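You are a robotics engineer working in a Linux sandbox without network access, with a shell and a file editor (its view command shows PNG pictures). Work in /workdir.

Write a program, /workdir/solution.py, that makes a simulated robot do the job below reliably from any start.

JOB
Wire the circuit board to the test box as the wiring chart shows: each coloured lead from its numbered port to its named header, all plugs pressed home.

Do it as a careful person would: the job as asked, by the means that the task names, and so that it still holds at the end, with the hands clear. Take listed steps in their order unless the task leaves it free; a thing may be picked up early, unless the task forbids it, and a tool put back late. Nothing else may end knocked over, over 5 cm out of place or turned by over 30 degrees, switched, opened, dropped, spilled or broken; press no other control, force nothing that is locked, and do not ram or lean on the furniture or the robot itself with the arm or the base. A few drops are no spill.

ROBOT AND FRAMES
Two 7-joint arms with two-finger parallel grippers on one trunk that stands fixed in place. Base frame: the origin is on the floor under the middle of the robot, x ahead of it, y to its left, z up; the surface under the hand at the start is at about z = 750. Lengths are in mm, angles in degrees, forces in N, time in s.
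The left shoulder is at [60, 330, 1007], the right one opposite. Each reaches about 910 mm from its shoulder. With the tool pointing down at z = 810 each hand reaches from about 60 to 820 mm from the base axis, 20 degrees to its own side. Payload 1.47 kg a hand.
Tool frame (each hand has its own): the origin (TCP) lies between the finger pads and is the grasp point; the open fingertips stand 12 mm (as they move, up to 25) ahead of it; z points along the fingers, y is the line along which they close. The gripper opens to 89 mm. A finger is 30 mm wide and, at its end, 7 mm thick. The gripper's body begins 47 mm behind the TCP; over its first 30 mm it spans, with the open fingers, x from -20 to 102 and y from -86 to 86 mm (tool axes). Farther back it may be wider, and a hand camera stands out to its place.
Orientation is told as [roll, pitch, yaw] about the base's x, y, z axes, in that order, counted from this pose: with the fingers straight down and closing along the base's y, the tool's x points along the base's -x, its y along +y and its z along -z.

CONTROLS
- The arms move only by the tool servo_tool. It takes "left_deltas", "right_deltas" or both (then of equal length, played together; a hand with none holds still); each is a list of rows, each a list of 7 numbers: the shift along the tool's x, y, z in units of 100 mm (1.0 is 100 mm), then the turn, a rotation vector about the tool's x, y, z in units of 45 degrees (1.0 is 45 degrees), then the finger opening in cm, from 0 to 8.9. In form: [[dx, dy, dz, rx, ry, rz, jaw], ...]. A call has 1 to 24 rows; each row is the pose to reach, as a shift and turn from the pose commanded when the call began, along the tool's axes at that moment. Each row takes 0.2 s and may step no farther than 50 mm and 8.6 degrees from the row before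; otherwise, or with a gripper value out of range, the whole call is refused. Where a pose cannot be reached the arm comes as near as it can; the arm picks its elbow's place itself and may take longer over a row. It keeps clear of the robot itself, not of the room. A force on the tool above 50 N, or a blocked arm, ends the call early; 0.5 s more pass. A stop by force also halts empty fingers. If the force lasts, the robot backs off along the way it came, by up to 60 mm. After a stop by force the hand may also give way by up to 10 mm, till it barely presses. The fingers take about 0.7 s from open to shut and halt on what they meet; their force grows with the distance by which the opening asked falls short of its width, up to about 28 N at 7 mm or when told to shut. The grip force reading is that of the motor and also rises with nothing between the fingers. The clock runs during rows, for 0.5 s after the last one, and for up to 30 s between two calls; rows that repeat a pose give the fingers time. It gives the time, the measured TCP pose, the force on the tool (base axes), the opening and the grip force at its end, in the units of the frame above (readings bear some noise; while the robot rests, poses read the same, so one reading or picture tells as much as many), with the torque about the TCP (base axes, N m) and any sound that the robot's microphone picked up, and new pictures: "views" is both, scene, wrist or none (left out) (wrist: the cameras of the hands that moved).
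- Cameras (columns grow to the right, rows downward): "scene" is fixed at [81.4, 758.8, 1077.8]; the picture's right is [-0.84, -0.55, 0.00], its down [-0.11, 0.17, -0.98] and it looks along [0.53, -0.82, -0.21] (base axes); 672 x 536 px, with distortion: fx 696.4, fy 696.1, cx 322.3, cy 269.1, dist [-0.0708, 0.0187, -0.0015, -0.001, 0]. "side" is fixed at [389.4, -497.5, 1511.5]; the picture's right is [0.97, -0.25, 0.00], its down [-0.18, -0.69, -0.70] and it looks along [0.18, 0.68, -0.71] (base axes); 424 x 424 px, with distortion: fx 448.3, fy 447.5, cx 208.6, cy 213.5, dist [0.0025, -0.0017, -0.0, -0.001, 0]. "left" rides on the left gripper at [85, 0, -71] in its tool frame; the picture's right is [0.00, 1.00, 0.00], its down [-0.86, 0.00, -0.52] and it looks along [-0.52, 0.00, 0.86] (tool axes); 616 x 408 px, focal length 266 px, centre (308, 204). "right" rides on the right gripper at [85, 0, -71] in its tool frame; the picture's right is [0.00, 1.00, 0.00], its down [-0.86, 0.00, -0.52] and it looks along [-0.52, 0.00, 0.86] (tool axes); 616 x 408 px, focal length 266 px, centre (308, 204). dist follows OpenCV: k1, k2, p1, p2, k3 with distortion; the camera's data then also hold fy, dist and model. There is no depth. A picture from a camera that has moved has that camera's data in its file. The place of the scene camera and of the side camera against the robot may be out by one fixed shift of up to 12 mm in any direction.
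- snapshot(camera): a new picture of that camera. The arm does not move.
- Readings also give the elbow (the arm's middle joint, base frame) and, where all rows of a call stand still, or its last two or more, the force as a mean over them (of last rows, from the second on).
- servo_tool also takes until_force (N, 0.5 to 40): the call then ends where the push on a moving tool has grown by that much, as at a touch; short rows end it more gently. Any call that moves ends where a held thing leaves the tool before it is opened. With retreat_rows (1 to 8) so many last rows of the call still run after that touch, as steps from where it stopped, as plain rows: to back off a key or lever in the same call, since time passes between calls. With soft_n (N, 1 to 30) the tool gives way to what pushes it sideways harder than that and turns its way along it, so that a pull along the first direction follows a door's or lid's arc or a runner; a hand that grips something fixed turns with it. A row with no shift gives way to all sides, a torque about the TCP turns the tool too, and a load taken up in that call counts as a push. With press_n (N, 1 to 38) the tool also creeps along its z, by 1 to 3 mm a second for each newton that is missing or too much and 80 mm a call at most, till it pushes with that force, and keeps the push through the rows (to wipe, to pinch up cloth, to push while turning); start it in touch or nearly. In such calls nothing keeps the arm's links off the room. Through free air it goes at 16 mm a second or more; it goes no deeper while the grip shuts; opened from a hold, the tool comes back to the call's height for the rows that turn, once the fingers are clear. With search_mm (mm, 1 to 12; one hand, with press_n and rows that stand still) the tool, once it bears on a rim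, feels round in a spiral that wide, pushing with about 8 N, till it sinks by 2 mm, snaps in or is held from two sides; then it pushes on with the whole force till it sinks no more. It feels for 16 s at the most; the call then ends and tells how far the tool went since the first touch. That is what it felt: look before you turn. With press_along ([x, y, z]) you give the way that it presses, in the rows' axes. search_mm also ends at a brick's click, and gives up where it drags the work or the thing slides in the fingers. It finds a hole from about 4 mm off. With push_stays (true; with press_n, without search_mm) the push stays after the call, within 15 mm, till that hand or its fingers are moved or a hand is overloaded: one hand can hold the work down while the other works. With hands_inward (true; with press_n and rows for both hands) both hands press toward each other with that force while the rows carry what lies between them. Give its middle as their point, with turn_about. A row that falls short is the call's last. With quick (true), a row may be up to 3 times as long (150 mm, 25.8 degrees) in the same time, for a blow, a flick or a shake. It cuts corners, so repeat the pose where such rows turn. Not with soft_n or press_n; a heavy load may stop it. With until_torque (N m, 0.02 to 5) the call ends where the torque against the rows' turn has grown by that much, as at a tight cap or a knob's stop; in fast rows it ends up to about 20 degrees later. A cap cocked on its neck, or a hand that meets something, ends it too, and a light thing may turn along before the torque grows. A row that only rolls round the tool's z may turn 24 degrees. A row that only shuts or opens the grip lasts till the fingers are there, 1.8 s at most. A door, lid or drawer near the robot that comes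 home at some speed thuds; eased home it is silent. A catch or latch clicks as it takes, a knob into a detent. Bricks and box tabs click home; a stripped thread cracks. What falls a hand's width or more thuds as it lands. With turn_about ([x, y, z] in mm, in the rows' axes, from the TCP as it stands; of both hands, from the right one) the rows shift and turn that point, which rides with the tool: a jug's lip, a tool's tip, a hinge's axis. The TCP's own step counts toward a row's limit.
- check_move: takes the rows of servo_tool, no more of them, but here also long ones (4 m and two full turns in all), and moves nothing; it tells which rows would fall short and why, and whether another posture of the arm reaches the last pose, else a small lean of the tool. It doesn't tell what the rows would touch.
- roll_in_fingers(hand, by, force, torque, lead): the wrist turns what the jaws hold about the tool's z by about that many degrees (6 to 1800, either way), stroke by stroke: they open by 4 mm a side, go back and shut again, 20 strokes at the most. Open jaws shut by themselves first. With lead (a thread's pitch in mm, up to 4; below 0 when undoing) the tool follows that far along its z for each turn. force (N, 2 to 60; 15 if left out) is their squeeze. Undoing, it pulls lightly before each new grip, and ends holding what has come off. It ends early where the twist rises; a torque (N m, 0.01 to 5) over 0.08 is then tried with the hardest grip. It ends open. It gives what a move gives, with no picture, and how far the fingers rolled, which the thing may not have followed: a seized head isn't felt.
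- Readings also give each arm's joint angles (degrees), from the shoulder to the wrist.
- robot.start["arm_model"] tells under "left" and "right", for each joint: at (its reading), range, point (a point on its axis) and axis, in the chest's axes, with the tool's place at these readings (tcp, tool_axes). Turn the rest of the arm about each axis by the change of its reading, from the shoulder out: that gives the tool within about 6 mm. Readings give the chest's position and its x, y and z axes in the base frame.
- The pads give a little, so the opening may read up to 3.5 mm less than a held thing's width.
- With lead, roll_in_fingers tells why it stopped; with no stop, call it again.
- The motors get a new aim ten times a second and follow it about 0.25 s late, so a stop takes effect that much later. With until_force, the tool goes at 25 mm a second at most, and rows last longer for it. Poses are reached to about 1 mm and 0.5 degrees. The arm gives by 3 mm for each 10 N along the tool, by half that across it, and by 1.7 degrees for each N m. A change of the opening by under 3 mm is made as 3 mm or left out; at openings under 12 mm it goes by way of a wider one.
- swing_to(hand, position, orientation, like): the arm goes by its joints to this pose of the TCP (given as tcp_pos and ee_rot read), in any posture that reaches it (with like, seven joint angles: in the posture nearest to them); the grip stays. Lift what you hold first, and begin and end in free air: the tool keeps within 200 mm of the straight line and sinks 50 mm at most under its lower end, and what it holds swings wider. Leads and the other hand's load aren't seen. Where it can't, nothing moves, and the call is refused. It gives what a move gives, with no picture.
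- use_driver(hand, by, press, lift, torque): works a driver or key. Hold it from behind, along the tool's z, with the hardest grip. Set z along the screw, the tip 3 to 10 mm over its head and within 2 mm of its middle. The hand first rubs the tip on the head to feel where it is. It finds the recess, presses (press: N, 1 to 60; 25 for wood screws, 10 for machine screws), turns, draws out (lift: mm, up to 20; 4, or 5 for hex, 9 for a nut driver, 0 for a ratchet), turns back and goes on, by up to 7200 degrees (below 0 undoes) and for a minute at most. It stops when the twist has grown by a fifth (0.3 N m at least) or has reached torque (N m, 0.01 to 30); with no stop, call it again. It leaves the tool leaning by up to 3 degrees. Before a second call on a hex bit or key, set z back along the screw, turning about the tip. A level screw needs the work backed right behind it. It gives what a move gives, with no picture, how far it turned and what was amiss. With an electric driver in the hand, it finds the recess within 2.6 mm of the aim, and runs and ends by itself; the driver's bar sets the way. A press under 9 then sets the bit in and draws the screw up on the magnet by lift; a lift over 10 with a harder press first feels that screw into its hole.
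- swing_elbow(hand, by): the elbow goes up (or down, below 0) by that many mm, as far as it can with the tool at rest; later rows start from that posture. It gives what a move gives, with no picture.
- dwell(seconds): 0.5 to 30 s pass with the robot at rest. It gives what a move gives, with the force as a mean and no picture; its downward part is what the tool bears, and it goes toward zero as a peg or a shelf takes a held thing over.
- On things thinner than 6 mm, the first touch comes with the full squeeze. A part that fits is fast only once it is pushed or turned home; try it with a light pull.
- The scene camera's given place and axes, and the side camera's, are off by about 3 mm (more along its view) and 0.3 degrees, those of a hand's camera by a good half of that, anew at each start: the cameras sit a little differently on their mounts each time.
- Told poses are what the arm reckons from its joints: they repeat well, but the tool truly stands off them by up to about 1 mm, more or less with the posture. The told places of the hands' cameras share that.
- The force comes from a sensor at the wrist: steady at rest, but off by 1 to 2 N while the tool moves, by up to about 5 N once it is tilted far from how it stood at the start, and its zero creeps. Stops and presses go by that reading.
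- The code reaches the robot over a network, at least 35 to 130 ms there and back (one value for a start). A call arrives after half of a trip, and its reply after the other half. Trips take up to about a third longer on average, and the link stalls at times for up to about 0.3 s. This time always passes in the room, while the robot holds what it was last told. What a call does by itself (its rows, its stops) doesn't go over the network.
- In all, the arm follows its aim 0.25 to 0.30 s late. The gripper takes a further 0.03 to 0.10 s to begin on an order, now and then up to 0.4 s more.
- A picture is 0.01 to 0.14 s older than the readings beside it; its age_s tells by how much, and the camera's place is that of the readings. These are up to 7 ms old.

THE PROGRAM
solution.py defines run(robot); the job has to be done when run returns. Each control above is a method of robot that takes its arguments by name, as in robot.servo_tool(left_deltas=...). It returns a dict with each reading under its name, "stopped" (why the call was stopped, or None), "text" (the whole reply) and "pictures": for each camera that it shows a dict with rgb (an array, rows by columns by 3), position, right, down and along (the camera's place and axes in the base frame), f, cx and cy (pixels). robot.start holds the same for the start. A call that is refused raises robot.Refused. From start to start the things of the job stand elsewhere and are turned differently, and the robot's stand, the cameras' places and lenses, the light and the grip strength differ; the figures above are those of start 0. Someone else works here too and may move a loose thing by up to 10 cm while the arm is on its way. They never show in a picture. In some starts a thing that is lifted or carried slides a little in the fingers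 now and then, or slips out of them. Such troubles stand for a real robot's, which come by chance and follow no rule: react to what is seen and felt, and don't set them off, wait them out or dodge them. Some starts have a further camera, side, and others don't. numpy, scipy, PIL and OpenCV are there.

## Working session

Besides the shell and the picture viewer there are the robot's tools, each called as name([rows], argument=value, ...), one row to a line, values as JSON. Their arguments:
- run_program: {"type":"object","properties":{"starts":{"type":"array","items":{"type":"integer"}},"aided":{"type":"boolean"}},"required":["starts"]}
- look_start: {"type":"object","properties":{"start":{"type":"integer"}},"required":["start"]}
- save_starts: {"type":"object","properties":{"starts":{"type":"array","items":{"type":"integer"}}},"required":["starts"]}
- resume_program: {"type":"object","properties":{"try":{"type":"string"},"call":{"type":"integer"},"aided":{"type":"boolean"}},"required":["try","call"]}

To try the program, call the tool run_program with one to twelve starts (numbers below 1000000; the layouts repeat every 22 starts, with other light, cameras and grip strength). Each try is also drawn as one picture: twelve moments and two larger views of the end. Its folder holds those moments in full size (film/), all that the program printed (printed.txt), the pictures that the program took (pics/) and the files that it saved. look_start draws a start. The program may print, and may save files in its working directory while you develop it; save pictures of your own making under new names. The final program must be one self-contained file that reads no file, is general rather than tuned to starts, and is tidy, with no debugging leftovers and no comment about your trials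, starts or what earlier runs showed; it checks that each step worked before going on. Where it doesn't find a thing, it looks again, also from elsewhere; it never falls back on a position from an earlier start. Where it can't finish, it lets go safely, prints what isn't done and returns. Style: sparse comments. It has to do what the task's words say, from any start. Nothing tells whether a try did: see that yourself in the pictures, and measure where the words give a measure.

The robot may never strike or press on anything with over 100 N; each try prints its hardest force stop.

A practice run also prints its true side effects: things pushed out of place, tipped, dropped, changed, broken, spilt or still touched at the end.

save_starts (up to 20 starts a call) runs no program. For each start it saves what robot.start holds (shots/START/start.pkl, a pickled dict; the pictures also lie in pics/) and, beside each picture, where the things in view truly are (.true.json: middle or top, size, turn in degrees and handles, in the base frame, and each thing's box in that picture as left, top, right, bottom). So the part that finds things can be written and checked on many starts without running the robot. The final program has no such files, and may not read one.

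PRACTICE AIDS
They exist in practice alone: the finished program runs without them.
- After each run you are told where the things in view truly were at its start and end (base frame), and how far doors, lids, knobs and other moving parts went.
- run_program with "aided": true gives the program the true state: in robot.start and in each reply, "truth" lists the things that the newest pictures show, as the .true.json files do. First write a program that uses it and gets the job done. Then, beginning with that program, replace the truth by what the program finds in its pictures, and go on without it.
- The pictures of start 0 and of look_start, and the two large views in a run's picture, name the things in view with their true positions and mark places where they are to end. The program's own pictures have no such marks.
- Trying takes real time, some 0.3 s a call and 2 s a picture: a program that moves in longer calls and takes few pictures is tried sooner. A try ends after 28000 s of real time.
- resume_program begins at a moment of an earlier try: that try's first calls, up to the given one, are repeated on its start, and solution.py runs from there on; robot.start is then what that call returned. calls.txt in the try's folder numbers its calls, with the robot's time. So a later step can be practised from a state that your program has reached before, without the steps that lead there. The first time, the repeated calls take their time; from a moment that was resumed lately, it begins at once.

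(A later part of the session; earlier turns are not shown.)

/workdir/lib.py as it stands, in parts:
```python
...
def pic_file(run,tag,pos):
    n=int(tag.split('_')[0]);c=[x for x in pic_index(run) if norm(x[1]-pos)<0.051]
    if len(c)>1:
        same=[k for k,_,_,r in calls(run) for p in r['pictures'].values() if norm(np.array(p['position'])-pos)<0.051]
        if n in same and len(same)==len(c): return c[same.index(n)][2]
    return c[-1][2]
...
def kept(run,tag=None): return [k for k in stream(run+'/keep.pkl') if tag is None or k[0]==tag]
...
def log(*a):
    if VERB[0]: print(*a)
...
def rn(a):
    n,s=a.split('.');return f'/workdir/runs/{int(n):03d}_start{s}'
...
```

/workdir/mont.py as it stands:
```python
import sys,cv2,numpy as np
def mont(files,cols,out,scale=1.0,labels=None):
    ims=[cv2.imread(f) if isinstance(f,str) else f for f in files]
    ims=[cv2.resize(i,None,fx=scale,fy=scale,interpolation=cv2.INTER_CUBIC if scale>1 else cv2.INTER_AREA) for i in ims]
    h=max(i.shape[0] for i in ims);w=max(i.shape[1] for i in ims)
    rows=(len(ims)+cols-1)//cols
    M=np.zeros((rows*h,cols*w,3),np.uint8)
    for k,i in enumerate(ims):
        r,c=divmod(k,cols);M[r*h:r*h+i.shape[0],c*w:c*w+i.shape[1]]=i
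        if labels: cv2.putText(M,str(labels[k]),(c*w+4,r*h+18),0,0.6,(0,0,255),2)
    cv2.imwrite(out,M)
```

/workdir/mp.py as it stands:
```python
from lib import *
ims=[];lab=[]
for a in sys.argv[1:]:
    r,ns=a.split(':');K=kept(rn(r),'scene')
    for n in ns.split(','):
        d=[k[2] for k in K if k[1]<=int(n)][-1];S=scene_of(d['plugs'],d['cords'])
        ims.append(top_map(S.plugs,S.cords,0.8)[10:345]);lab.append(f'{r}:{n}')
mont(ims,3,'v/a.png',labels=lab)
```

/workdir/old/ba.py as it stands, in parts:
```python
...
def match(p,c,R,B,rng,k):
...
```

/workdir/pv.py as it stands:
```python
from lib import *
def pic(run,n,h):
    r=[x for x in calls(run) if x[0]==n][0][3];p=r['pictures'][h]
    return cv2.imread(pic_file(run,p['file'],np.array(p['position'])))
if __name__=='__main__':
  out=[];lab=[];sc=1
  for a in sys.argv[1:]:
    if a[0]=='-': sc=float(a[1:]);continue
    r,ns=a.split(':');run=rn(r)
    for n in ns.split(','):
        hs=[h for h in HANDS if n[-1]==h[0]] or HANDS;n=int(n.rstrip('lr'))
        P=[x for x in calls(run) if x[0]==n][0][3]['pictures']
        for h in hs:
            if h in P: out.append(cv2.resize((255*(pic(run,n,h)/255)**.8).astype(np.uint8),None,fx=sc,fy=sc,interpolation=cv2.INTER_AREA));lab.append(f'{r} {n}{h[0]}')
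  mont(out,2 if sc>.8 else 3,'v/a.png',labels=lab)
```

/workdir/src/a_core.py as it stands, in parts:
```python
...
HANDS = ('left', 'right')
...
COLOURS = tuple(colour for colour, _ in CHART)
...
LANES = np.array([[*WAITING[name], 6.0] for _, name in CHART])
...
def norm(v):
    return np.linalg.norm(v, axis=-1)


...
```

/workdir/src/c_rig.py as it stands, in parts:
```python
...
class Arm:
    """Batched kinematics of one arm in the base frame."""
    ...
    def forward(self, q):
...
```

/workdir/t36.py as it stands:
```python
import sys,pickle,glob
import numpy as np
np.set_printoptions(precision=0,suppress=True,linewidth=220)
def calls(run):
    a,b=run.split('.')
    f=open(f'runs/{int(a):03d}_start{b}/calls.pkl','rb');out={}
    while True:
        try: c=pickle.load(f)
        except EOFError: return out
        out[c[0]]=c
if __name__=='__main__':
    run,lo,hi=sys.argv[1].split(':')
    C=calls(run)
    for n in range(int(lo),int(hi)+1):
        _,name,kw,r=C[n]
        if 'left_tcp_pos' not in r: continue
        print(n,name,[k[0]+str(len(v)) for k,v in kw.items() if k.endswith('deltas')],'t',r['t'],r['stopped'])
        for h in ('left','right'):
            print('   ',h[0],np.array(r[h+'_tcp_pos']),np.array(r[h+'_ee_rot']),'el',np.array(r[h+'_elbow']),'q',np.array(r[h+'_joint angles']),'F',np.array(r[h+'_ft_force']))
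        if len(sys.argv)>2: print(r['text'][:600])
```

```bash
cd /workdir && cat src/f_plan.py
```

```text
TIP, PAD = 24.9, 15.0
HALF_TURN = np.diag([-1.0, -1.0, 1.0])
CORD_LENGTH, CORD_REACH = 340.0, 275.0
PAD_OUTLINE = np.array([[x, 0, z] for x in np.arange(-PAD, PAD + 1, 2) for z in (TIP, TIP - 60)]
                       + [[x, 0, TIP - back] for x in (-PAD, PAD) for back in np.arange(2, 60, 2)])


class Grips:
    """Poses of the shut tool in a plug's frame, with the pad area on the body and the length left free at each end."""

    def __init__(self, colour, pos, axes):
        self.colour, self.pos, self.axes = colour, np.reshape(pos, (-1, 3)), np.reshape(axes, (-1, 3, 3))
        wide = np.abs(self.axes[:, 1, 1]) > 0.707
        self.width = np.where(wide, WIDTH[colour], THICK)
        side, half = np.where(wide[:, None], EX, EY), np.where(wide, THICK, WIDTH[colour])[:, None] / 2
        self.area, self.rear, self.front = np.concatenate(
            [self.contact(*(a[k:k + 300] for a in (self.pos, self.axes, side, half))) for k in range(0, len(self), 300)], 1)

    @staticmethod
    def contact(pos, axes, side, half):
        u, v = (a.ravel() for a in np.meshgrid(np.linspace(-1, 1, 13)[1::2], np.linspace(-1, 1, 23)[1::2]))
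        local = (side[:, None] * (half * u)[..., None] + UP * BODY * v[:, None] - pos[:, None]) @ axes
        covered = ramp((PAD - np.abs(local[..., 0])) / 2 + 0.5) * ramp((TIP - local[..., 2]) / 2 + 0.5)
        outline = carried(PAD_OUTLINE, (pos, axes))
        near = np.abs((outline * side[:, None]).sum(-1)) < half + 8
        return (covered.mean(1) * 4 * half[:, 0] * BODY, np.where(near, outline[..., 2], 99).min(1) + BODY,
                BODY - np.where(near, outline[..., 2], -99).max(1))

    @property
    def pose(self):
        return self.pos, self.axes

    def __len__(self):
        return len(self.pos)

    def __getitem__(self, index):
        part = copy.copy(self)
        index = np.atleast_1d(index)
        for name in ('pos', 'axes', 'width', 'area', 'rear', 'front'):
            setattr(part, name, getattr(self, name)[index])
        return part

    def both_ways(self):
        """Each grip twice, the second time with the camera on the other side."""
        part = self[np.repeat(np.arange(len(self)), 2)]
        part.axes[1::2] = part.axes[1::2] @ HALF_TURN
        return part

    def single(self):
        return self.pos[0], self.axes[0]

    def angle(self):
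        return between(self.axes[:, :, 2], UP)


@functools.cache
def grip_table(colour, axis):
    """All useful grips that close along this axis of a plug, and the number of each one's direction."""
    y = np.eye(3)[axis]
    direction, shift, depth = (a.ravel() for a in np.meshgrid(np.arange(36), np.arange(-24, 25, 2),
                                                              np.arange(-6, 12.1, 1.5)))
    axes = spin(y * np.radians(direction * 10)[:, None]) @ frame(y, UP)
    pos = axes[:, :, 0] * shift[:, None] + axes[:, :, 2] * (depth - TIP)[:, None]
    grips = Grips(colour, pos, axes)
    return grips[grips.area >= 45], direction[grips.area >= 45]


@functools.cache
def finger_cloud(width, opening):
    """The space that the fingertips sweep while they close."""
    ys = np.linspace(width / 2 + 1, opening / 2 + 7, 4)
    end = [[x, y, TIP] for x in np.linspace(-PAD, PAD, 7) for y in ys]
    sides = [[x, y, TIP - back] for x, y in itertools.product((-PAD, 0, PAD), ys[[0, -1]]) for back in (5, 10, 17, 26, 36)]
    backing = [[x, ys[-1] + 6, TIP - back] for x in (-8, 8) for back in (10, 20, 32)]
    points = np.array(end + sides + backing)
    return np.concatenate([points, points * [1, -1, 1]])


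@functools.cache
def hand_cloud(opening):
    points = np.concatenate([skin(box, 16) for box in gripper_boxes(opening)[4:]])
    return points[points[:, 2] > -200]


def finger_cost(terrain, pose, width, opening):
    room = terrain.room(carried(finger_cloud(width, opening), pose), (1, 2, 3))
    return np.where(room[:, 0] < 0.9, np.inf, (room[:, 1:] < 0.9) @ [1.0, 0.5] + ramp(1.8 - room[:, 0]) * 0.4)


def cords_within(cords, pose, opening):
    """How many cord points the hand behind the pads would have to push aside."""
    boxes = gripper_boxes(opening)[4:]
    boxes = np.array([[boxes[:4, 0].min(0), boxes[:4, 1].max(0)], *boxes[4:8]]) + [[-4], [4]]
    local = carried(cords[::2], inverse(pose))[..., None, :]
    return ((local > boxes[:, 0]) & (local < boxes[:, 1])).all(-1).any(-1).sum(-1) * 2


def hand_cost(terrain, cords, pose, opening):
    room = terrain.room(carried(hand_cloud(opening), pose), (4,))[:, 0]
    return np.where(room < 5, np.inf, ramp((20 - room) / 15) + np.sqrt(cords_within(cords, pose, opening)) * 0.15)


def tangle_cost(cords, foreign, plug, pose, width, opening):
    """The cost of cords under the fingers, between pad and plug, or caught between the fingers."""
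    local = carried(cords, inverse(pose))
    x, y, z = np.abs(local[..., 0]), np.abs(local[..., 1]), local[..., 2]
    swept = ramp((PAD + 2.8 - x) / 2) * ramp((TIP + 2.6 - z) / 2.5) * (z > -45)
    under = ramp((y - opening / 2 + 2.2) / 1.5) * ramp((opening / 2 + 9.5 - y) / 2)
    beside = ramp((y - width / 2 + 1.5) / 1.5) * ramp((opening / 2 + 0.5 - y) / 1.5)
    touching = ramp((12 - plug.distance(cords)) / 5)
    topples = ~foreign * ramp((TIP + 4 - z) / 10) * ramp(plug.axes[2, 2] ** 2 * 2 - 0.6)
    cost = swept * (under * (0.15 + 0.25 * touching + 0.7 * topples) + beside * (0.1 + 0.9 * touching)
                    + (y < width / 2) * foreign * 0.25)
    return (cost * foreign).sum(-1) + 2 * np.sqrt(1 + (cost * ~foreign).sum(-1)) - 2


def least_of_each(cost, groups):
    order = np.argsort(cost)
    order = order[np.isfinite(cost[order])]
    return order[np.unique(groups[order], return_index=True)[1]]


def trace(cord, start):
    """Per cord point: how far along from start it lies, how much of that is unseen, and its direction (or zero)."""
    points = np.concatenate([[start], cord])
    gaps = norm(points[:, None] - points)
    before = csgraph.dijkstra(gaps ** 2, indices=0, return_predecessors=True)[1]
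    steps = np.zeros_like(gaps)
    steps[before[1:], np.arange(1, len(points))] = gaps[before[1:], np.arange(1, len(points))]
    along = csgraph.dijkstra(steps, indices=0)[1:] * 0.92
    unseen = csgraph.dijkstra(np.maximum(steps - 12, steps / 1000), indices=0)[1:]
    tangents = np.zeros_like(cord)
    for k, near in enumerate(gaps[1:, 1:] < 10):
        if near.sum() >= 4:
            centred = cord[near] - cord[near].mean(0)
            spread, axes = np.linalg.eigh(centred.T @ centred)
            if spread[2] > 4 * spread[1]:
                tangents[k] = axes[:, 2] * (1 if centred @ axes[:, 2] @ along[near] > 0 else -1)
    return along, unseen, tangents


def open_ground():
    """Places on the bench, each with a cost for what rises round it and for nearness to the table's edge."""
    places = lattice([[-75, -315, 0], [150, 315, 0]], 15)[::2]
    around = GROUND.at(places[:, None] + lattice([[-48, -48, 0], [48, 48, 0]], 8)[::2], 3)
    places[:, 2] = GROUND.at(places, 3)
    rough = np.sqrt(np.abs(around - places[:, 2:]).mean(1))
    edge = ramp((-45 - places[:, 0]) / 45) + ramp((places[:, 0] - 110) / 60) + ramp((np.abs(places[:, 1]) - 285) / 50)
    return places, rough * 1.5 + edge


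def level_rolls(plug):
    """Per closing axis: no roll, and the roll by which closing fingers would turn a plug that lies on its edge."""
    a, b, c = plug.axes[2]
    rolls = np.degrees(np.arctan([-a / (b + 1e-9), b / (a + 1e-9)]))
    return [(0, 0.0), (1, 0.0)] + [(axis, roll) for axis, roll in enumerate(rolls) if 14 < abs(roll) < 50 and abs(c) < 0.7]


OPEN_GROUND = open_ground()
APPROACHES = [(0, 0)] + [(25, yaw) for yaw in range(0, 360, 60)] + [(45, yaw) for yaw in (135, 180, 225)]


@dataclass
class Seat:
    cost: float
    plug: Plug = None


@dataclass
class Pick:
    cost: float
    hand: str
    plug: Plug
    grip: Grips
    opening: float
    way: str
    roll: float

    def pose_at(self, pos, axes):
        return chain((pos, axes @ turn(UP, self.roll)), self.grip.single())

    @property
    def pose(self):
        return self.pose_at(*self.plug.pose)


@dataclass
class Tug:
    cost: float
    hand: str
    plug: Plug
    grip: Grips
    pose: tuple


@dataclass
class Firming:
    cost: float
    hand: str
    plug: Plug
    pose: tuple


@dataclass
class Handover:
    cost: float
    grip: Grips
    plug: tuple
    entry: np.ndarray


class Planner:
    """Chooses grips, handovers and sockets for one scene."""
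    TAKE_OPENING, CORD_OPENING, FIRM_OPENING = 50, 18, 22

    def __init__(self, rig, scene, setbacks):
        self.rig, self.scene, self.setbacks = rig, scene, setbacks
        self.sites, self.ready, self.lifted = {}, {}, set()

    def free_sockets(self, colour):
        taken = [plug.socket for plug in self.scene.lead(colour)]
        return [socket for socket in (PINS[colour], PORTS[colour]) if socket not in taken]

    def partner(self, plug):
        return next((other for other in self.scene.lead(plug.colour) if other is not plug), None)

    def anchor(self, plug):
        """Where the plug's cord leads."""
        other = self.partner(plug)
        return other.along(-BODY - RELIEF) if other else np.array([100.0, 0, 40])

    def is_tied(self, plug):
        other = self.partner(plug)
        return bool(other and other.socket)

    def is_spread(self, plug):
        other = self.partner(plug)
        return bool(other and norm(other.pos - LANES[plug.colour]) < 70)

    def wants_spreading(self, plug):
        return not (self.is_tied(plug) or self.is_spread(plug) or plug.colour in self.lifted)

    def spreading(self, hand, plug, hang):
        """Stops that lift a loose lead clear of the others and trail its far end down into its lane; or none."""
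        lane, here = LANES[plug.colour] * [1, 1, 0], self.rig.pose(hand)
        if not self.wants_spreading(plug) or SIDE[hand] * lane[1] < 0:
            return []
        inward = unit(PINS[plug.colour].mouth * [1, 1, 0] - lane)
        places = [lane - inward * 20 + UP * 395, lane - inward * 20 + UP * 300, lane + inward * 130 + UP * 165]
        R = np.array([turn(UP, bearing) @ turn(EY, -lean) @ tool_pose(yaw) for yaw in range(0, 360, 30)
                      for lean, bearing in [(0, 0), *itertools.product((25, 50), (-50, 0, 50))]])
        cost = (between(R[:, :, 2], -UP) / 50) ** 2 + norm(rotvec(R @ here[1].T)) * 0.4 + 0.6 * (R @ hang) @ inward
        cost += np.max([self.rig.reach_cost(hand, np.tile(p, (len(R), 1)), R) for p in places], 0)
        middle = np.concatenate([[here[0]], self.scene.cords[plug.colour]]).mean(0)
        for share in (0, 0.25, 0.5, 0.75):
            first = np.r_[(middle + (lane - middle) * share)[:2], places[0][2]]
            total = cost + self.rig.reach_cost(hand, np.tile(first, (len(R), 1)), R)
            if total.min() < 8:
                return [(p, R[total.argmin()]) for p in (first, *places)]
        return []

    def note_spread(self, plug):
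        """Put the lead's far end into its lane in the scene."""
        colour, other = plug.colour, self.partner(plug)
        outward = (LANES[colour] - PINS[colour].mouth) * [1, 1, 0]
        self.scene.plugs = [p for p in self.scene.plugs if p is not other]
        self.scene.plugs.append(Plug(colour, LANES[colour], frame(np.cross(UP, outward), outward)))
        self.scene.cords[colour] = np.linspace(LANES[colour], PINS[colour].mouth + UP * 70, 60)
        self.sites, self.ready = {}, {}

    def site(self, socket, plug):
        """The terrain and cords round a socket once this plug is lifted, and the cost of what lies on it."""
        if self.sites.get(socket, [None])[0] is not plug:
            terrain = self.scene.terrain(socket.mouth, plug)
            cords, colours = self.scene.cords_near(socket.mouth, 220)
            cords = cords[colours != socket.colour]
            target = seated_plug(socket)
            local = (cords - socket.mouth) @ target.axes
            over = (np.abs(local[:, :2]) < body_half(socket.colour)[:2] + 1.5).all(1) & (local[:, 2] < 2)
            cost = min(5, (over * np.where(local[:, 2] > -14, 1.0, 0.15)).sum() * 0.9)
            if terrain.at(carried(skin(plug_boxes(socket.colour)[0], 3), target.pose), 1).max() > socket.mouth[2] + 1:
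                cost = np.inf
            self.sites = {s: site for s, site in self.sites.items() if site[0] is plug}
            self.sites[socket] = plug, terrain, cords, cost + 7 * (socket.is_port and not self.is_tied(plug))
        return self.sites[socket][1:]

    def seat_cost(self, hand, plug, grips, target, hang, least_area=70):
        """Per grip, the cost of bringing the plug to the target; hang is where the cord leaves the hand (tool axes)."""
        terrain, cords, cost = self.site(target.socket, plug)
        cost = cost + slip_cost(grips.area) + (grips.angle() / 30) ** 2
        cost[(grips.area < least_area) | (grips.angle() > 62)] = np.inf
        p, R = chain(target.pose, grips.pose)
        for width in np.unique(grips.width):
            ok = np.isfinite(cost) & (grips.width == width)
            if ok.any():
                cost[ok] += finger_cost(terrain, (p[ok], R[ok]), width, width + 7)
                cost[ok] += hand_cost(terrain, cords, (p[ok], R[ok]), width + 7)
        ok = np.isfinite(cost)
        if ok.any():
            cost[ok] += np.maximum(*(self.rig.reach_cost(hand, p[ok] + UP * lift, R[ok]) for lift in (0, 70)))
        onward = ((self.anchor(plug) if self.is_tied(plug) else LANES[plug.colour]) - target.pos) * [1, 1, 0]
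        taut = 0.4 + self.is_tied(plug) * ramp((norm(onward) - 170) / 60)
        return cost + taut * (1 - (R @ np.broadcast_to(hang, p.shape)[..., None])[..., 0] @ unit(onward))

    def seats(self, hand, plug, grips, hang):
        """The best way to seat the plug from each grip."""
        best = [Seat(np.inf) for _ in range(len(grips))]
        for socket, side in itertools.product(self.free_sockets(plug.colour), (1, -1)):
            target = seated_plug(socket, side)
            cost = self.seat_cost(hand, plug, grips, target, hang)
            best = [Seat(c, target) if c < seat.cost else seat for c, seat in zip(cost, best)]
        return best

    def hang(self, plug, R):
        """The side on which the cord will leave a hand that takes the plug where it lies."""
        cord = self.scene.cords[plug.colour] - plug.along(-BODY - RELIEF)
        return unit(cord[norm(cord) < 55].sum(0) @ R * [1, 1, 0]) * EX

    def readiness(self, hand, plug):
        """The cost of seating this plug from the best grip that a handover can give."""
        if (hand, plug) not in self.ready:
            axes = spin(EY * np.radians(np.arange(-30, 31, 10))[:, None])
            grips = Grips(plug.colour, -axes[:, :, 2] * TIP, axes)
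            self.ready[hand, plug] = min(seat.cost for seat in self.seats(hand, plug, grips, -EX))
        return self.ready[hand, plug]

    def afterwards(self, plug):
        """The cost of seating this plug once it lies in the open."""
< truncated lines 329-382 >
...    """Ways to pick this plug, each with the cost of getting it seated."""
        found = self.grasps(plug)
        if not found:
            return []
        grips, (p, R), openings, rolls, cost = found
        cost = cost + ramp((plug.doubt - 0.75) * 5) * 2 + ramp((0.7 - plug.fit) * 4) * 2
        cost += self.setbacks.cost(Pick, plug, p, R)
        picks = []
        for hand in HANDS:
            reach = self.reach_cost(hand, p, R)
            for way, onward in self.ways(hand, plug, grips, self.hang(plug, R)).items():
                total = cost + reach + onward
                k = total.argmin()
                if np.isfinite(total[k]):
                    picks.append(Pick(total[k], hand, plug, grips[k], openings[k], way, rolls[k]))
        return sorted(picks, key=lambda pick: pick.cost)

    def tugs(self, colour, plug):
        """Ways to draw a plug that is out of reach, or out of sight (None), into the open by its cord."""
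        cord = self.scene.cords[colour]
        if len(cord) < 5:
            return []
        known = plug or next(iter(self.scene.lead(colour)), None)
        start = known.along(-BODY - RELIEF) if known else cord[norm(cord - cord.mean(0)).argmax()]
        along, unseen, tangents = trace(cord, start)
        left, tangents = (along, -tangents) if plug else (np.maximum(CORD_LENGTH - along, 30), tangents)
        own = np.where((norm(tangents) > 0) & (along > 12), np.abs(left - 30) / 35 + unseen / 15, np.inf)
        rows = []
        for k, (tilt, yaw), depth in itertools.product(np.argsort(own)[:40], APPROACHES, (0.4, 4, 9)):
            z = turn(UP, yaw) @ turn(EY, tilt) @ -UP
            if np.isfinite(own[k]) and abs(z @ tangents[k]) < 0.8:
                R = frame(np.cross(z, tangents[k]), z)
                rows += [(k, cord[k] + z * (depth - TIP), R @ flip, own[k] + (tilt / 35) ** 2 + 0.15 * (9 - depth))
                         for flip in (np.eye(3), HALF_TURN)]
        if not rows:
            return []
        spots, p, R, cost = (np.array(column) for column in zip(*rows))
        terrain = Terrain(self.scene.plugs, p.mean(0), 330)
        cords, colours = self.scene.cords_near(p.mean(0), 300)
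        cost += finger_cost(terrain, (p, R), 2 * CORD, self.CORD_OPENING)
        order = np.argsort(cost)[:min(240, np.isfinite(cost).sum())]
        if not len(order):
            return []
        spots, p, R, cost = spots[order], p[order], R[order], cost[order]
        local = carried(cords, inverse((p, R)))
        inside = ramp((TIP + 1 - local[..., 2]) / 4) * (np.abs(local[..., 0]) < PAD) * (local[..., 2] > -40)
        held = (inside * (np.abs(local[..., 1]) < 5) * (colours == colour)).sum(1)
        caught = (inside * (np.abs(local[..., 1]) < self.CORD_OPENING / 2 + 8) * (colours != colour)).sum(1)
        cost += 3 * ramp(1 - held / 5) + np.minimum(caught, 6) * 0.7 + hand_cost(terrain, cords, (p, R), self.CORD_OPENING)
        target = plug or Plug(colour, cord[along.argmax()], np.eye(3))
        cost += self.setbacks.cost(Tug, target, p, R) + self.afterwards(target) + (4.0 if plug else 8.0)
        picks = []
        for hand in HANDS:
            total = cost + self.reach_cost(hand, p, R)
            k = total.argmin()
            if np.isfinite(total[k]):
                tangent = tangents[spots[k]]
                end = cord[spots[k]] + tangent * (min(left[spots[k]], 70) + BODY + RELIEF), frame(R[k][:, 1], tangent)
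                picks.append(Tug(total[k], hand, target, Grips(colour, *chain(inverse(end), (p[k], R[k]))), (p[k], R[k])))
        return picks

    def best(self):
        """The most promising next step, or None."""
        options = []
        for colour in range(6):
            lead = self.scene.lead(colour)
            for plug in lead:
                if not plug.socket:
                    picks = self.picks(plug)
                    options += picks
                    if not picks or picks[0].cost > self.afterwards(plug) + 5:
                        options += self.tugs(colour, plug)
            if len(lead) < 2:
                options += self.tugs(colour, None)
        self.options = options  # dev
        return min(options, key=self.urgency, default=None)

    def urgency(self, option):
        """First ends go before second ones; of these, the shut-in ones and those by the box go first."""
        if not self.is_tied(option.plug):
            return option.cost
        shut_in = ramp((170 - abs(option.plug.pos[1])) / 60)
        return option.cost + 15 - LANES[option.plug.colour, 0] / 80 - 8 * shut_in

    def firming(self, plug):
        """How to press on a seated plug's back with the fingers on either side of its cord, or None."""
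        leans = list(itertools.product(range(0, 360, 15), (0, -18, 18, -33, 33)))
        R = np.array([tool_pose(yaw) @ turn(EY, lean) for yaw, lean in leans])
        edge = -np.sign(R[:, 2, 0].round(2))[:, None] * (PAD - 1) * R[:, :, 0]
        p = plug.along(-BODY) - R[:, :, 2] * TIP - edge
        terrain, (cords, colours) = self.scene.terrain(plug.pos, plug), self.scene.cords_near(plug.pos, 220)
        cost = (finger_cost(terrain, (p, R), 8, self.FIRM_OPENING) + hand_cost(terrain, cords, (p, R), self.FIRM_OPENING)
                + tangle_cost(cords, colours != plug.colour, plug, (p, R), 8, self.FIRM_OPENING)
                + (np.array(leans)[:, 1] / 30) ** 2 + 0.6 * (1 - np.abs(R[:, :, 1] @ plug.axes[:, 1])))
        cost += self.setbacks.cost(Firming, plug, p, R)
        costs = np.array([cost + self.reach_cost(hand, p, R) for hand in HANDS])
        h, k = np.unravel_index(costs.argmin(), costs.shape)
        return Firming(costs[h, k], HANDS[h], plug, (p[k], R[k])) if np.isfinite(costs[h, k]) else None

    def laying(self, hand, plug, grip):
        """The tool pose that lays a held plug on free ground, its nose away from its cord's other end."""
        anchor, here = self.anchor(plug), self.rig.pose(hand)
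        places, cost = OPEN_GROUND
        others = [cord for c, cord in enumerate(self.scene.cords) if c != plug.colour]
        others += [other.solid()[::150] for other in self.scene.plugs if other is not plug]
        crowd = cKDTree(np.concatenate(others)[:, :2]).query_ball_point(places[:, :2], 45, return_length=True)
        stretch = norm(places - anchor)
        cost = (cost + np.sqrt(crowd) * 0.7 + norm(places - here[0]) / 200 + ramp((60 - norm(places - plug.pos)) / 20) * 3
                + np.maximum(stretch - 255, 0) / (10 if self.is_tied(plug) else 60) + np.maximum(170 - stretch, 0) / 60
                + ramp(norm(places - LANES[plug.colour]) / 150) * 2 * self.is_tied(plug))
        R = np.array([tool_pose(yaw) @ turn(EY, pitch) for yaw in range(0, 360, 20) for pitch in (-40, -20, 0, 20, 40)])
        offset, axes = chain((np.zeros(3), R), inverse(grip.single()))
        lowest = np.concatenate([carried(np.concatenate([corners(box) for box in plug_boxes(plug.colour)]), (offset, axes)),
                                 carried(finger_cloud(grip.width[0], grip.width[0] + 14), (np.zeros(3), R))], 1)[..., 2].min(1)
        turn_cost = (axes[:, 2, 2] ** 2 * 2 + (between(R[:, :, 2], -UP) / 50) ** 2 + norm(rotvec(R @ here[1].T)) * 0.4)
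        best, least = None, np.inf
        for k in np.argsort(cost)[:200:4]:
            if cost[k] < least:
                p = places[k] - offset * [1, 1, 0]
                p[:, 2] = np.maximum(places[k, 2], GROUND.at(p, 4)) + 4 - lowest
                total = cost[k] + turn_cost + 1 - axes[:, :2, 2] @ unit((places[k] - anchor)[:2])
                total += hand_cost(GROUND, np.zeros((0, 3)), (p, R), 40) + self.rig.reach_cost(hand, p, R)
                if total.min() < least:
                    best, least = (p[total.argmin()], R[total.argmin()]), total.min()
        return best

    def takes(self, held, to_seat):
        """Grips that the other hand can take beside the one held, each with an offset to come in from and a cost."""
        giver = [carried(cloud, held.single()) for cloud in
                 (np.concatenate([skin(box, 3) for box in gripper_boxes(held.width[0])[:2]]), hand_cloud(held.width[0]))]
        pads = giver[0][norm(giver[0]) < 42]
        found = []
        for axis in (0, 1):
            grips, direction = grip_table(held.colour, axis)
            wanted = grips.angle() < 42 if to_seat else (grips.angle() > 85) & (grips.rear > 11)
            ok = wanted & (between(grips.axes[:, :, 2], held.axes[0, :, 2]) > 55) & (grips.area > 60)
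            ok &= np.abs((grips.pos * grips.axes[:, :, 0]).sum(1)) < (9 if to_seat else 25)
            grips, direction = grips[ok], direction[ok]
            if not len(grips):
                continue
            swept = np.array([[[-PAD, grips.width[0] / 2, -40], [PAD, self.TAKE_OPENING / 2 + 7, TIP]]])
            gap = np.full(len(grips), np.inf)
            for some in np.array_split(pads, 12):
                local = carried(some, inverse(grips.pose))
                local[..., 1] = np.abs(local[..., 1])
                gap = np.minimum(gap, box_distance(local, swept)[..., 0].min(1))
            tight = np.where(gap < 1.5, np.inf, ramp(2.6 - gap))
            cost = tight - grips.area / 60
            cost += np.abs((grips.pos * grips.axes[:, :, 0]).sum(1)) / 30 if to_seat else spare_cost(grips.rear)
            for k in least_of_each(cost, direction):
                for grip in (grips[k].both_ways()[way] for way in (0, 1)):
                    entries = [entry for entry in ([30, 0, -3], [-30, 0, -3], [0, 0, -30])
                               if self.passes(giver, grip.single(), np.array(entry))]
                    found += [(grip, np.array(entry, float), tight[k]) for entry in entries]
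        return found

    def passes(self, giver, pose, entry):
        boxes = gripper_boxes(self.TAKE_OPENING)
        for offset in (entry * 0, entry * 0.3, entry * 0.6, entry, entry - UP * 35):
            back = inverse(shifted(pose, offset))
            if box_distance(carried(giver[0][::3], back), boxes[:2]).min() < 0.5:
                return False
            if box_distance(carried(giver[1], back), boxes).min() < 8:
                return False
        return True

    def handover(self, hand, plug, held, to_seat):
        """Where and how the other hand takes the plug over."""
        taker = OTHER[hand]
        takes = self.takes(held, to_seat)
        if not takes:
            return None
        grips, entries, cost = zip(*takes)
        grips, entries = Grips(plug.colour, [grip.pos for grip in grips], [grip.axes for grip in grips]), np.array(entries)
        cost = np.array(cost) + (entries[:, 0] == 0) * 1.5 + (entries[:, 0] < 0) * 0.8
        goal = self.rig.pose(hand)[0]
        if to_seat:
            seats = self.seats(taker, plug, grips, -EX * np.sign(entries[:, :1]))
            cost += [seat.cost for seat in seats]
            goal = (seats[cost.argmin()].plug or plug).pos
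        else:
            cost += ramp((105 - grips.area) / 60) ** 2 * 2.5 + spare_cost(grips.rear)
        options = [self.meeting(hand, plug, held, grips[k], entries[k], goal, cost[k])
                   for k in np.argsort(cost)[:4] if cost[k] < cost.min() + 3]
        return min(filter(None, options), key=lambda option: option.cost, default=None)

    def meeting(self, hand, plug, held, grip, entry, goal, cost):
        """The plug's pose in the air that suits both arms and lets the cord hang clear of the taking fingers."""
        anchor, here = self.anchor(plug), self.rig.pose(hand)[0]
        places = lattice([[-100, -250, 150], [150, 250, 250]], 50)
        cords = np.concatenate([np.zeros((1, 3))] + [c for k, c in enumerate(self.scene.cords) if k != plug.colour])
        crowd = cKDTree(cords).query_ball_point(places, 75, return_length=True)
        fixed = self.is_tied(plug)
        stretch = norm(places - anchor)
        place_cost = ((norm(places - here) + norm(places - goal)) / 300 + np.sqrt(crowd) * 0.3
                      + np.maximum(stretch - 200, 0) / (20 if fixed or self.is_spread(plug) else 80) + ramp(-places[:, 0] / 100) * 0.6)
        place_cost[(stretch > 265) & fixed] = np.inf
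        across = unit(grip.axes[0, :, 2] - held.axes[0, :, 2]) * SIDE[hand]
        local = frame(np.cross(across, held.axes[0, :, 2] + held.axes[0, :, 0] * 0.01), across)
        heading = -math.degrees(self.rig.calibration.state[15])
        turns = np.array([turn(UP, heading + yaw) @ turn(EX, tilt) @ turn(EY, roll) @ frame(EX, EY) @ local.T
                          for yaw in range(-75, 76, 15) for tilt in (-20, 0, 20) for roll in range(0, 360, 30)])
        tools = {hand: turns @ held.axes[0], OTHER[hand]: turns @ grip.axes[0]}
        tilts = np.array([between(R[:, :, 2], -UP) for R in tools.values()])
        turn_cost = np.where(tilts.max(0) > 100, np.inf, ((tilts / 60) ** 2).sum(0))
        turn_cost += ((turns @ across) @ self.rig.calibration.axes()[0]) ** 2
        turn_cost += norm(rotvec(tools[hand] @ self.rig.pose(hand)[1].T)) * 0.15
        best = None
        for count, k in enumerate(np.argsort(place_cost)[:120]):
            if not np.isfinite(place_cost[k]) or (best and (count > 12 or cost + place_cost[k] + 1 > best.cost)):
                break
            hang = (0.7 * unit(anchor - places[k]) - UP) @ tools[OTHER[hand]]
            total = cost + place_cost[k] + turn_cost + 1.5 * (1 + unit(hang[:, :2]) @ unit(entry[:2]))
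            some = np.argsort(total)[:40]
            total = total[some]
            for h, g in ((hand, held), (OTHER[hand], grip)):
                pose = chain((places[k], turns[some]), g.single())
                total += self.rig.reach_cost(h, *pose)
                total += np.where(GROUND.room(carried(hand_cloud(30), pose), (4,))[:, 0] < 40, np.inf, 0)
            if total.min() < (best.cost if best else np.inf):
                best = Handover(total.min(), grip, (places[k], turns[some[total.argmin()]]), entry)
        return best


def slip_cost(area):
    """The cost of pressing a plug home with only this much pad on it."""
    return ramp((125 - area) / 45) ** 2 * 2.5 + ramp((230 - area) / 130) * 0.8


def spare_cost(length):
    """The cost of leaving only this much of the body to the other hand."""
    return np.where(length < 10, np.inf, np.maximum(13.5 - length, 0) ** 2 * 0.25)


class Setbacks:
    """Steps that came to nothing, so that others are preferred."""

    def __init__(self):
        self.steps = []

    def forget(self, colour):
        self.steps = [step for step in self.steps if step.plug.colour != colour]

    def cost(self, kind, plug, p, R):
        cost = np.zeros(len(p))
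        for step in self.steps:
            if isinstance(step, kind) and step.plug.colour == plug.colour:
                same = norm(step.plug.pos - plug.pos) < 12
                alike = (norm(p - step.pose[0]) < 9) & (np.abs(R[:, :, 1] @ step.pose[1][:, 1]) > 0.9)
                cost += 0.8 + same * 1.2 + 2.5 * alike
        return cost
```

```bash
cd /workdir && export OMP_NUM_THREADS=1 && grep -n "LANES" -B1 -A2 src/[a-e]*.py | head -30; cat > t38.py <<'E'
from lib import *
import re
# where does the far end land after a spread?
for run in sorted(glob.glob(f'runs/{int(sys.argv[1]):03d}_*')):
    L=open(run+'/log.txt').read().splitlines()
    K=kept(run,'scene');col=None;out=[]
    for l in L:
        m=re.match(r'\[(\d+) ',l)
        if not m: continue
        n=int(m[1])
        if ' STEP ' in l:
            col=next((c for c in range(6) if f' {COLOURS[c]} ' in l),None)
        if ' spread ' in l:
            nxt=[k for k in K if k[1]>n]
            if not nxt: continue
            P=[p for p in nxt[0][2]['plugs'] if p['colour']==col and not p['socket']]
            cord=nxt[0][2]['cords'][col]
            far=max(P,key=lambda p:abs(p['pos'][1]))['pos'] if P else None
            out.append(f"{COLOURS[col][0]}{n}:"+('-' if far is None else f"({far[0]:.0f},{far[1]:.0f})")+f"c{np.abs(cord[:,1]).max() if len(cord) else 0:.0f}")
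    print(run[-2:],*out)
print(LANES)
E
python t38.py 17; python pv.py -0.8 17.64:244l 17.64:244r 17.64:257l 17.64:258l 17.64:259l 17.64:263r
```

```text
src/a_core.py-43-           'USB': (-65, -265), 'PANEL': (25, -295), 'POWER': (125, -285)}
src/a_core.py:44:LANES = np.array([[*WAITING[name], 6.0] for _, name in CHART])
src/a_core.py-45-
src/a_core.py-46-
56 y10:(80,244)c300 r48:(94,-82)c172 g85:(-52,-276)c280 o113:(94,-47)c217 b181:(114,207)c231 w252:-c122 w550:(107,241)c249 w578:(109,299)c290 w610:-c65 w664:-c168 w742:-c233
57 y12:(180,382)c347 r53:(91,-256)c279 b79:(99,369)c350 g119:(28,-133)c202 o162:(92,-132)c199 w228:(-38,109)c136 b474:(78,119)c192
58 o12:(-25,-159)c202 r40:(162,-303)c299 w70:(-85,307)c315 b166:(-28,-287)c275 b194:(184,-165)c179 g256:(-71,-224)c250 g315:(-99,-255)c249 y430:(96,121)c232
59 b11:(21,137)c154 o53:(29,-310)c323 y107:(-27,51)c197 w152:(69,99)c186 g191:(65,-36)c119 r283:(84,-51)c199 o410:(38,-75)c122 g579:(-99,-255)c252
60 w10:(-81,282)c329 y39:(114,255)c276 r80:(84,-140)c253 o125:(40,-122)c170 g202:(-88,-279)c279 b257:(188,253)c256 w408:(114,266)c268 w443:-c198
61 g12:(-75,-256)c274 o40:(67,-316)c331 b66:(82,275)c282 y106:(-5,22)c198 w135:(-32,241)c246 r175:(-43,-47)c157 o270:(32,-83)c172
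62 o10:(3,-293)c292 y39:(153,260)c287 w66:(-1,100)c219 r165:(-15,-51)c195 g192:-c154 b262:(7,158)c223 g359:(-21,-54)c159
63 g13:(-64,-67)c105 y39:(91,275)c281 b68:(36,243)c224 r134:(-4,-123)c221 o220:(-27,-330)c331 w274:-c115 g531:(-58,-277)c268 w669:-c176 w740:-c176
64 r11:(133,-293)c284 g47:(-54,-238)c232 o75:(-60,-136)c159 y111:(149,266)c292 w156:(43,133)c249 b236:(60,325)c311 o435:(69,-122)c106
65 o10:(28,-283)c318 r46:(31,-193)c215 g76:(36,-209)c216 w114:-c212 b166:(51,311)c297 y254:(6,158)c230
66 y10:(104,219)c255 w42:(2,100)c171 r81:(18,-176)c258 g120:(-19,-57)c170 b158:(48,340)c372 o196:(84,-161)c214 g263:(-15,-225)c208
67 w11:(64,116)c139 b63:(120,174)c207 y102:-c177 r158:(77,-22)c123 g186:(134,-193)c178 g199:(-53,-276)c300 o226:(-53,-82)c74
[[  35.  300.    6.]
 [ 125. -285.    6.]
 [ -65. -265.    6.]
 [ -60.  290.    6.]
 [ 130.  280.    6.]
 [  25. -295.    6.]]
```

View /workdir/v/a.png

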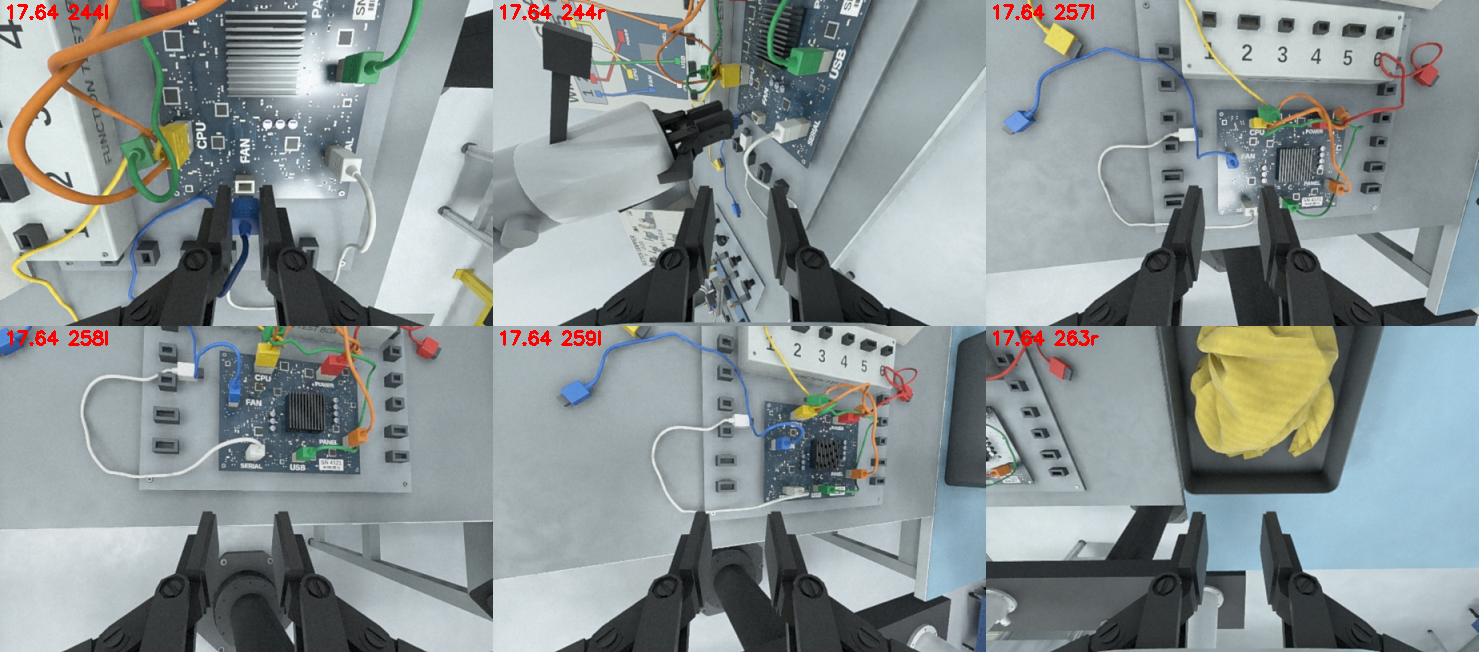

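```bash
cd /workdir && export OMP_NUM_THREADS=1 && cat > t37.py <<'E'
from lib import *
run=rn('17.64')
C=calls(run)
mid=np.array([640,538,765.])
out=[];lab=[]
for n,_,_,r in C:
  for h,p in r['pictures'].items():
    if not 200<n<312: continue
    d=mid-np.array(p['position']);z=d@p['along']
    if z<50: continue
    u=p['cx']+p['f']*(d@p['right'])/z;v=p['cy']+p['f']*(d@p['down'])/z
    if 0<u<616 and 0<v<408:
        im=cv2.imread(pic_file(run,p['file'],np.array(p['position'])))
        k=z/p['f']*1.1;M=np.array([[k,0,170-k*u],[0,k,170-k*v]])
        out.append(cv2.warpAffine(im,M,(340,340),flags=cv2.INTER_CUBIC));lab.append(f'{n}{h[0]}')
print(lab)
mont(out,4,'v/a.png',labels=lab)
E
python t37.py; python t36.py 17.64:236:242 | grep -v '^    r'
```

```text
['202r', '219r', '222l', '229r', '235r', '244r', '255l', '259r', '270r', '287r', '305r', '309l']
236 servo_tool ['r12'] t 798.3 None
    l [611. 135. 922.] [  0. -16. -75.] el [ 176.  113. 1175.] q [ 74.  54. -84.  99.  71.  82.  83.] F [ 0. -0.  0.]
237 servo_tool ['l24'] t 803.9 stopped in row 17 (left hand): the force on the tool changed by as much as was asked; the commanded pose now lies on the row's line, as far along as the tool got
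    l [ 588.  105. 1029.] [ -4.  10. 169.] el [ 123.  132. 1221.] q [ 87.  43. -88.  92.  42.  77. -13.] F [ 1.  0. -0.]
238 servo_tool ['l18'] t 811.6 None
    l [ 563.   76. 1144.] [  0. -25.  50.] el [ 126.  171. 1250.] q [  84.   31.  -71.   72.    5.   88. -111.] F [ 0. -1. -1.]
239 servo_tool ['l8'] t 825.0 None
    l [ 599.  391. 1144.] [  0. -25.  50.] el [ 112.  298. 1298.] q [  91.    7.  -95.   95.  -12.   68. -130.] F [ 0. -1. -1.]
240 servo_tool ['l3'] t 829.4 None
    l [ 600.  390. 1048.] [ -0. -25.  50.] el [ 112.  293. 1298.] q [  91.    8.  -94.  111.  -13.   53. -126.] F [ 0. -0. -0.]
241 servo_tool ['l5'] t 838.1 None
    l [584. 241. 913.] [  0. -25.  50.] el [ 127.  206. 1269.] q [  82.   23.  -70.  120.   -2.   40. -113.] F [ 0. -0. -0.]
242 servo_tool ['l8'] t 844.6 None
    l [575. 145. 839.] [ 0. 10. 90.] el [ 187.  196. 1241.] q [  59.   31.  -47.  110.   41.   53. -100.] F [ 0. -0.  0.]
```

View /workdir/v/a.png

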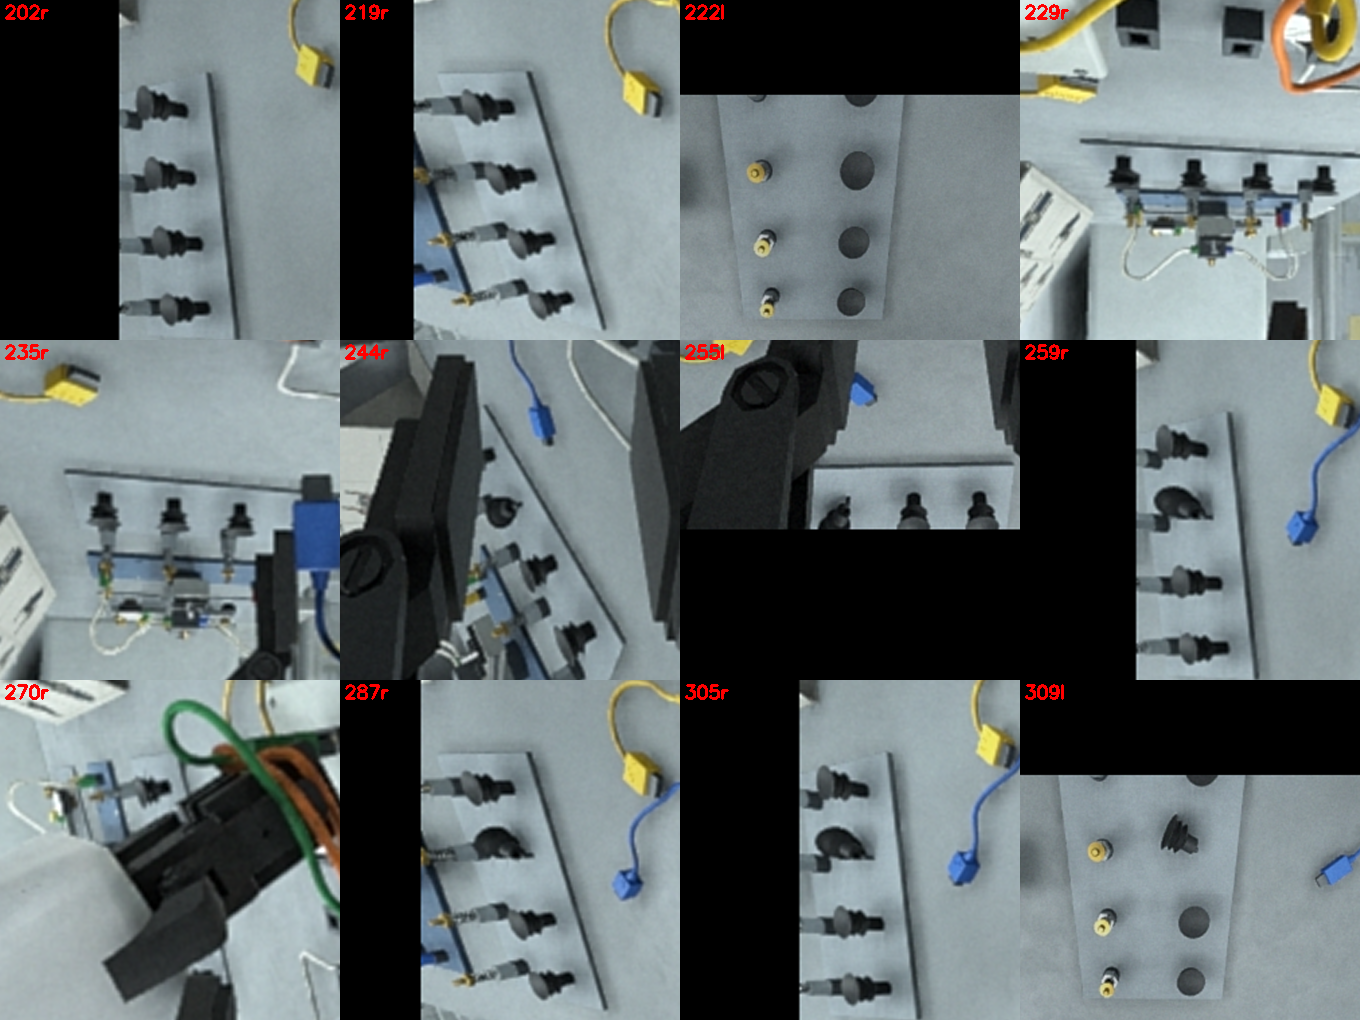

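```bash
cd /workdir && export OMP_NUM_THREADS=1 && cat > t39.py <<'E'
from lib import *
for run in sorted(glob.glob(f'runs/{int(sys.argv[1]):03d}_*')):
    C=calls(run);out=[];last=-9
    for n,_,_,r in C:
        for h in HANDS:
            if h+'_joint angles' in r and r[h+'_joint angles'][3]<25:
                if n>last+3: out.append(f"{n}{h[0]}:{r[h+'_joint angles'][3]:.0f}")
                last=n
    print(run[-2:],*out, 'blocked:',[n for n,_,_,r in C if r.get('stopped') and 'blocked' in r['stopped']])
r=C[0][3];a=Arm(r['arm_model']['left'],np.array(r['chest position']))
print((a.points-a.tcp)@a.tool,np.degrees(a.low),np.degrees(a.high))
for e in (0,10,15,20,25,30,40,50,60): print(e,norm(a.forward(np.radians([[0,30,0,e,0,50,0]]))[2][0,5]-a.points[0]))
E
python t39.py 17; python mp.py 17.56:283,500,644 17.63:555,706 17.65:303
```

```text
56 46l:24 83l:21 169l:24 blocked: []
57 992r:23 blocked: []
58 blocked: []
59 88l:25 622r:23 blocked: []
60 275l:18 blocked: [786]
61 blocked: []
62 628r:21 678l:17 blocked: []
63 blocked: []
64 349l:22 blocked: [351]
65 blocked: []
66 443l:20 552r:25 639r:21 blocked: [226]
67 blocked: []
[[ 304.97  187.95   90.69]
 [ 304.97  187.95   90.69]
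 [ 384.23  274.19 -177.81]
 [ 344.23  247.19 -198.41]
 [  61.07   45.24 -246.8 ]
 [  61.07   45.24 -246.8 ]
 [  -0.01    0.01 -149.8 ]] [-175. -116. -175.   -3. -175.  -95. -175.] [175. 118. 175. 181. 175. 178. 175.]
0 636.0417890646602
10 644.7833525546823
15 647.3295385415772
20 648.6519404552217
25 648.7479894216378
30 647.6174988742496
40 641.6880626372024
50 630.9097079292859
60 615.3662840567481
```

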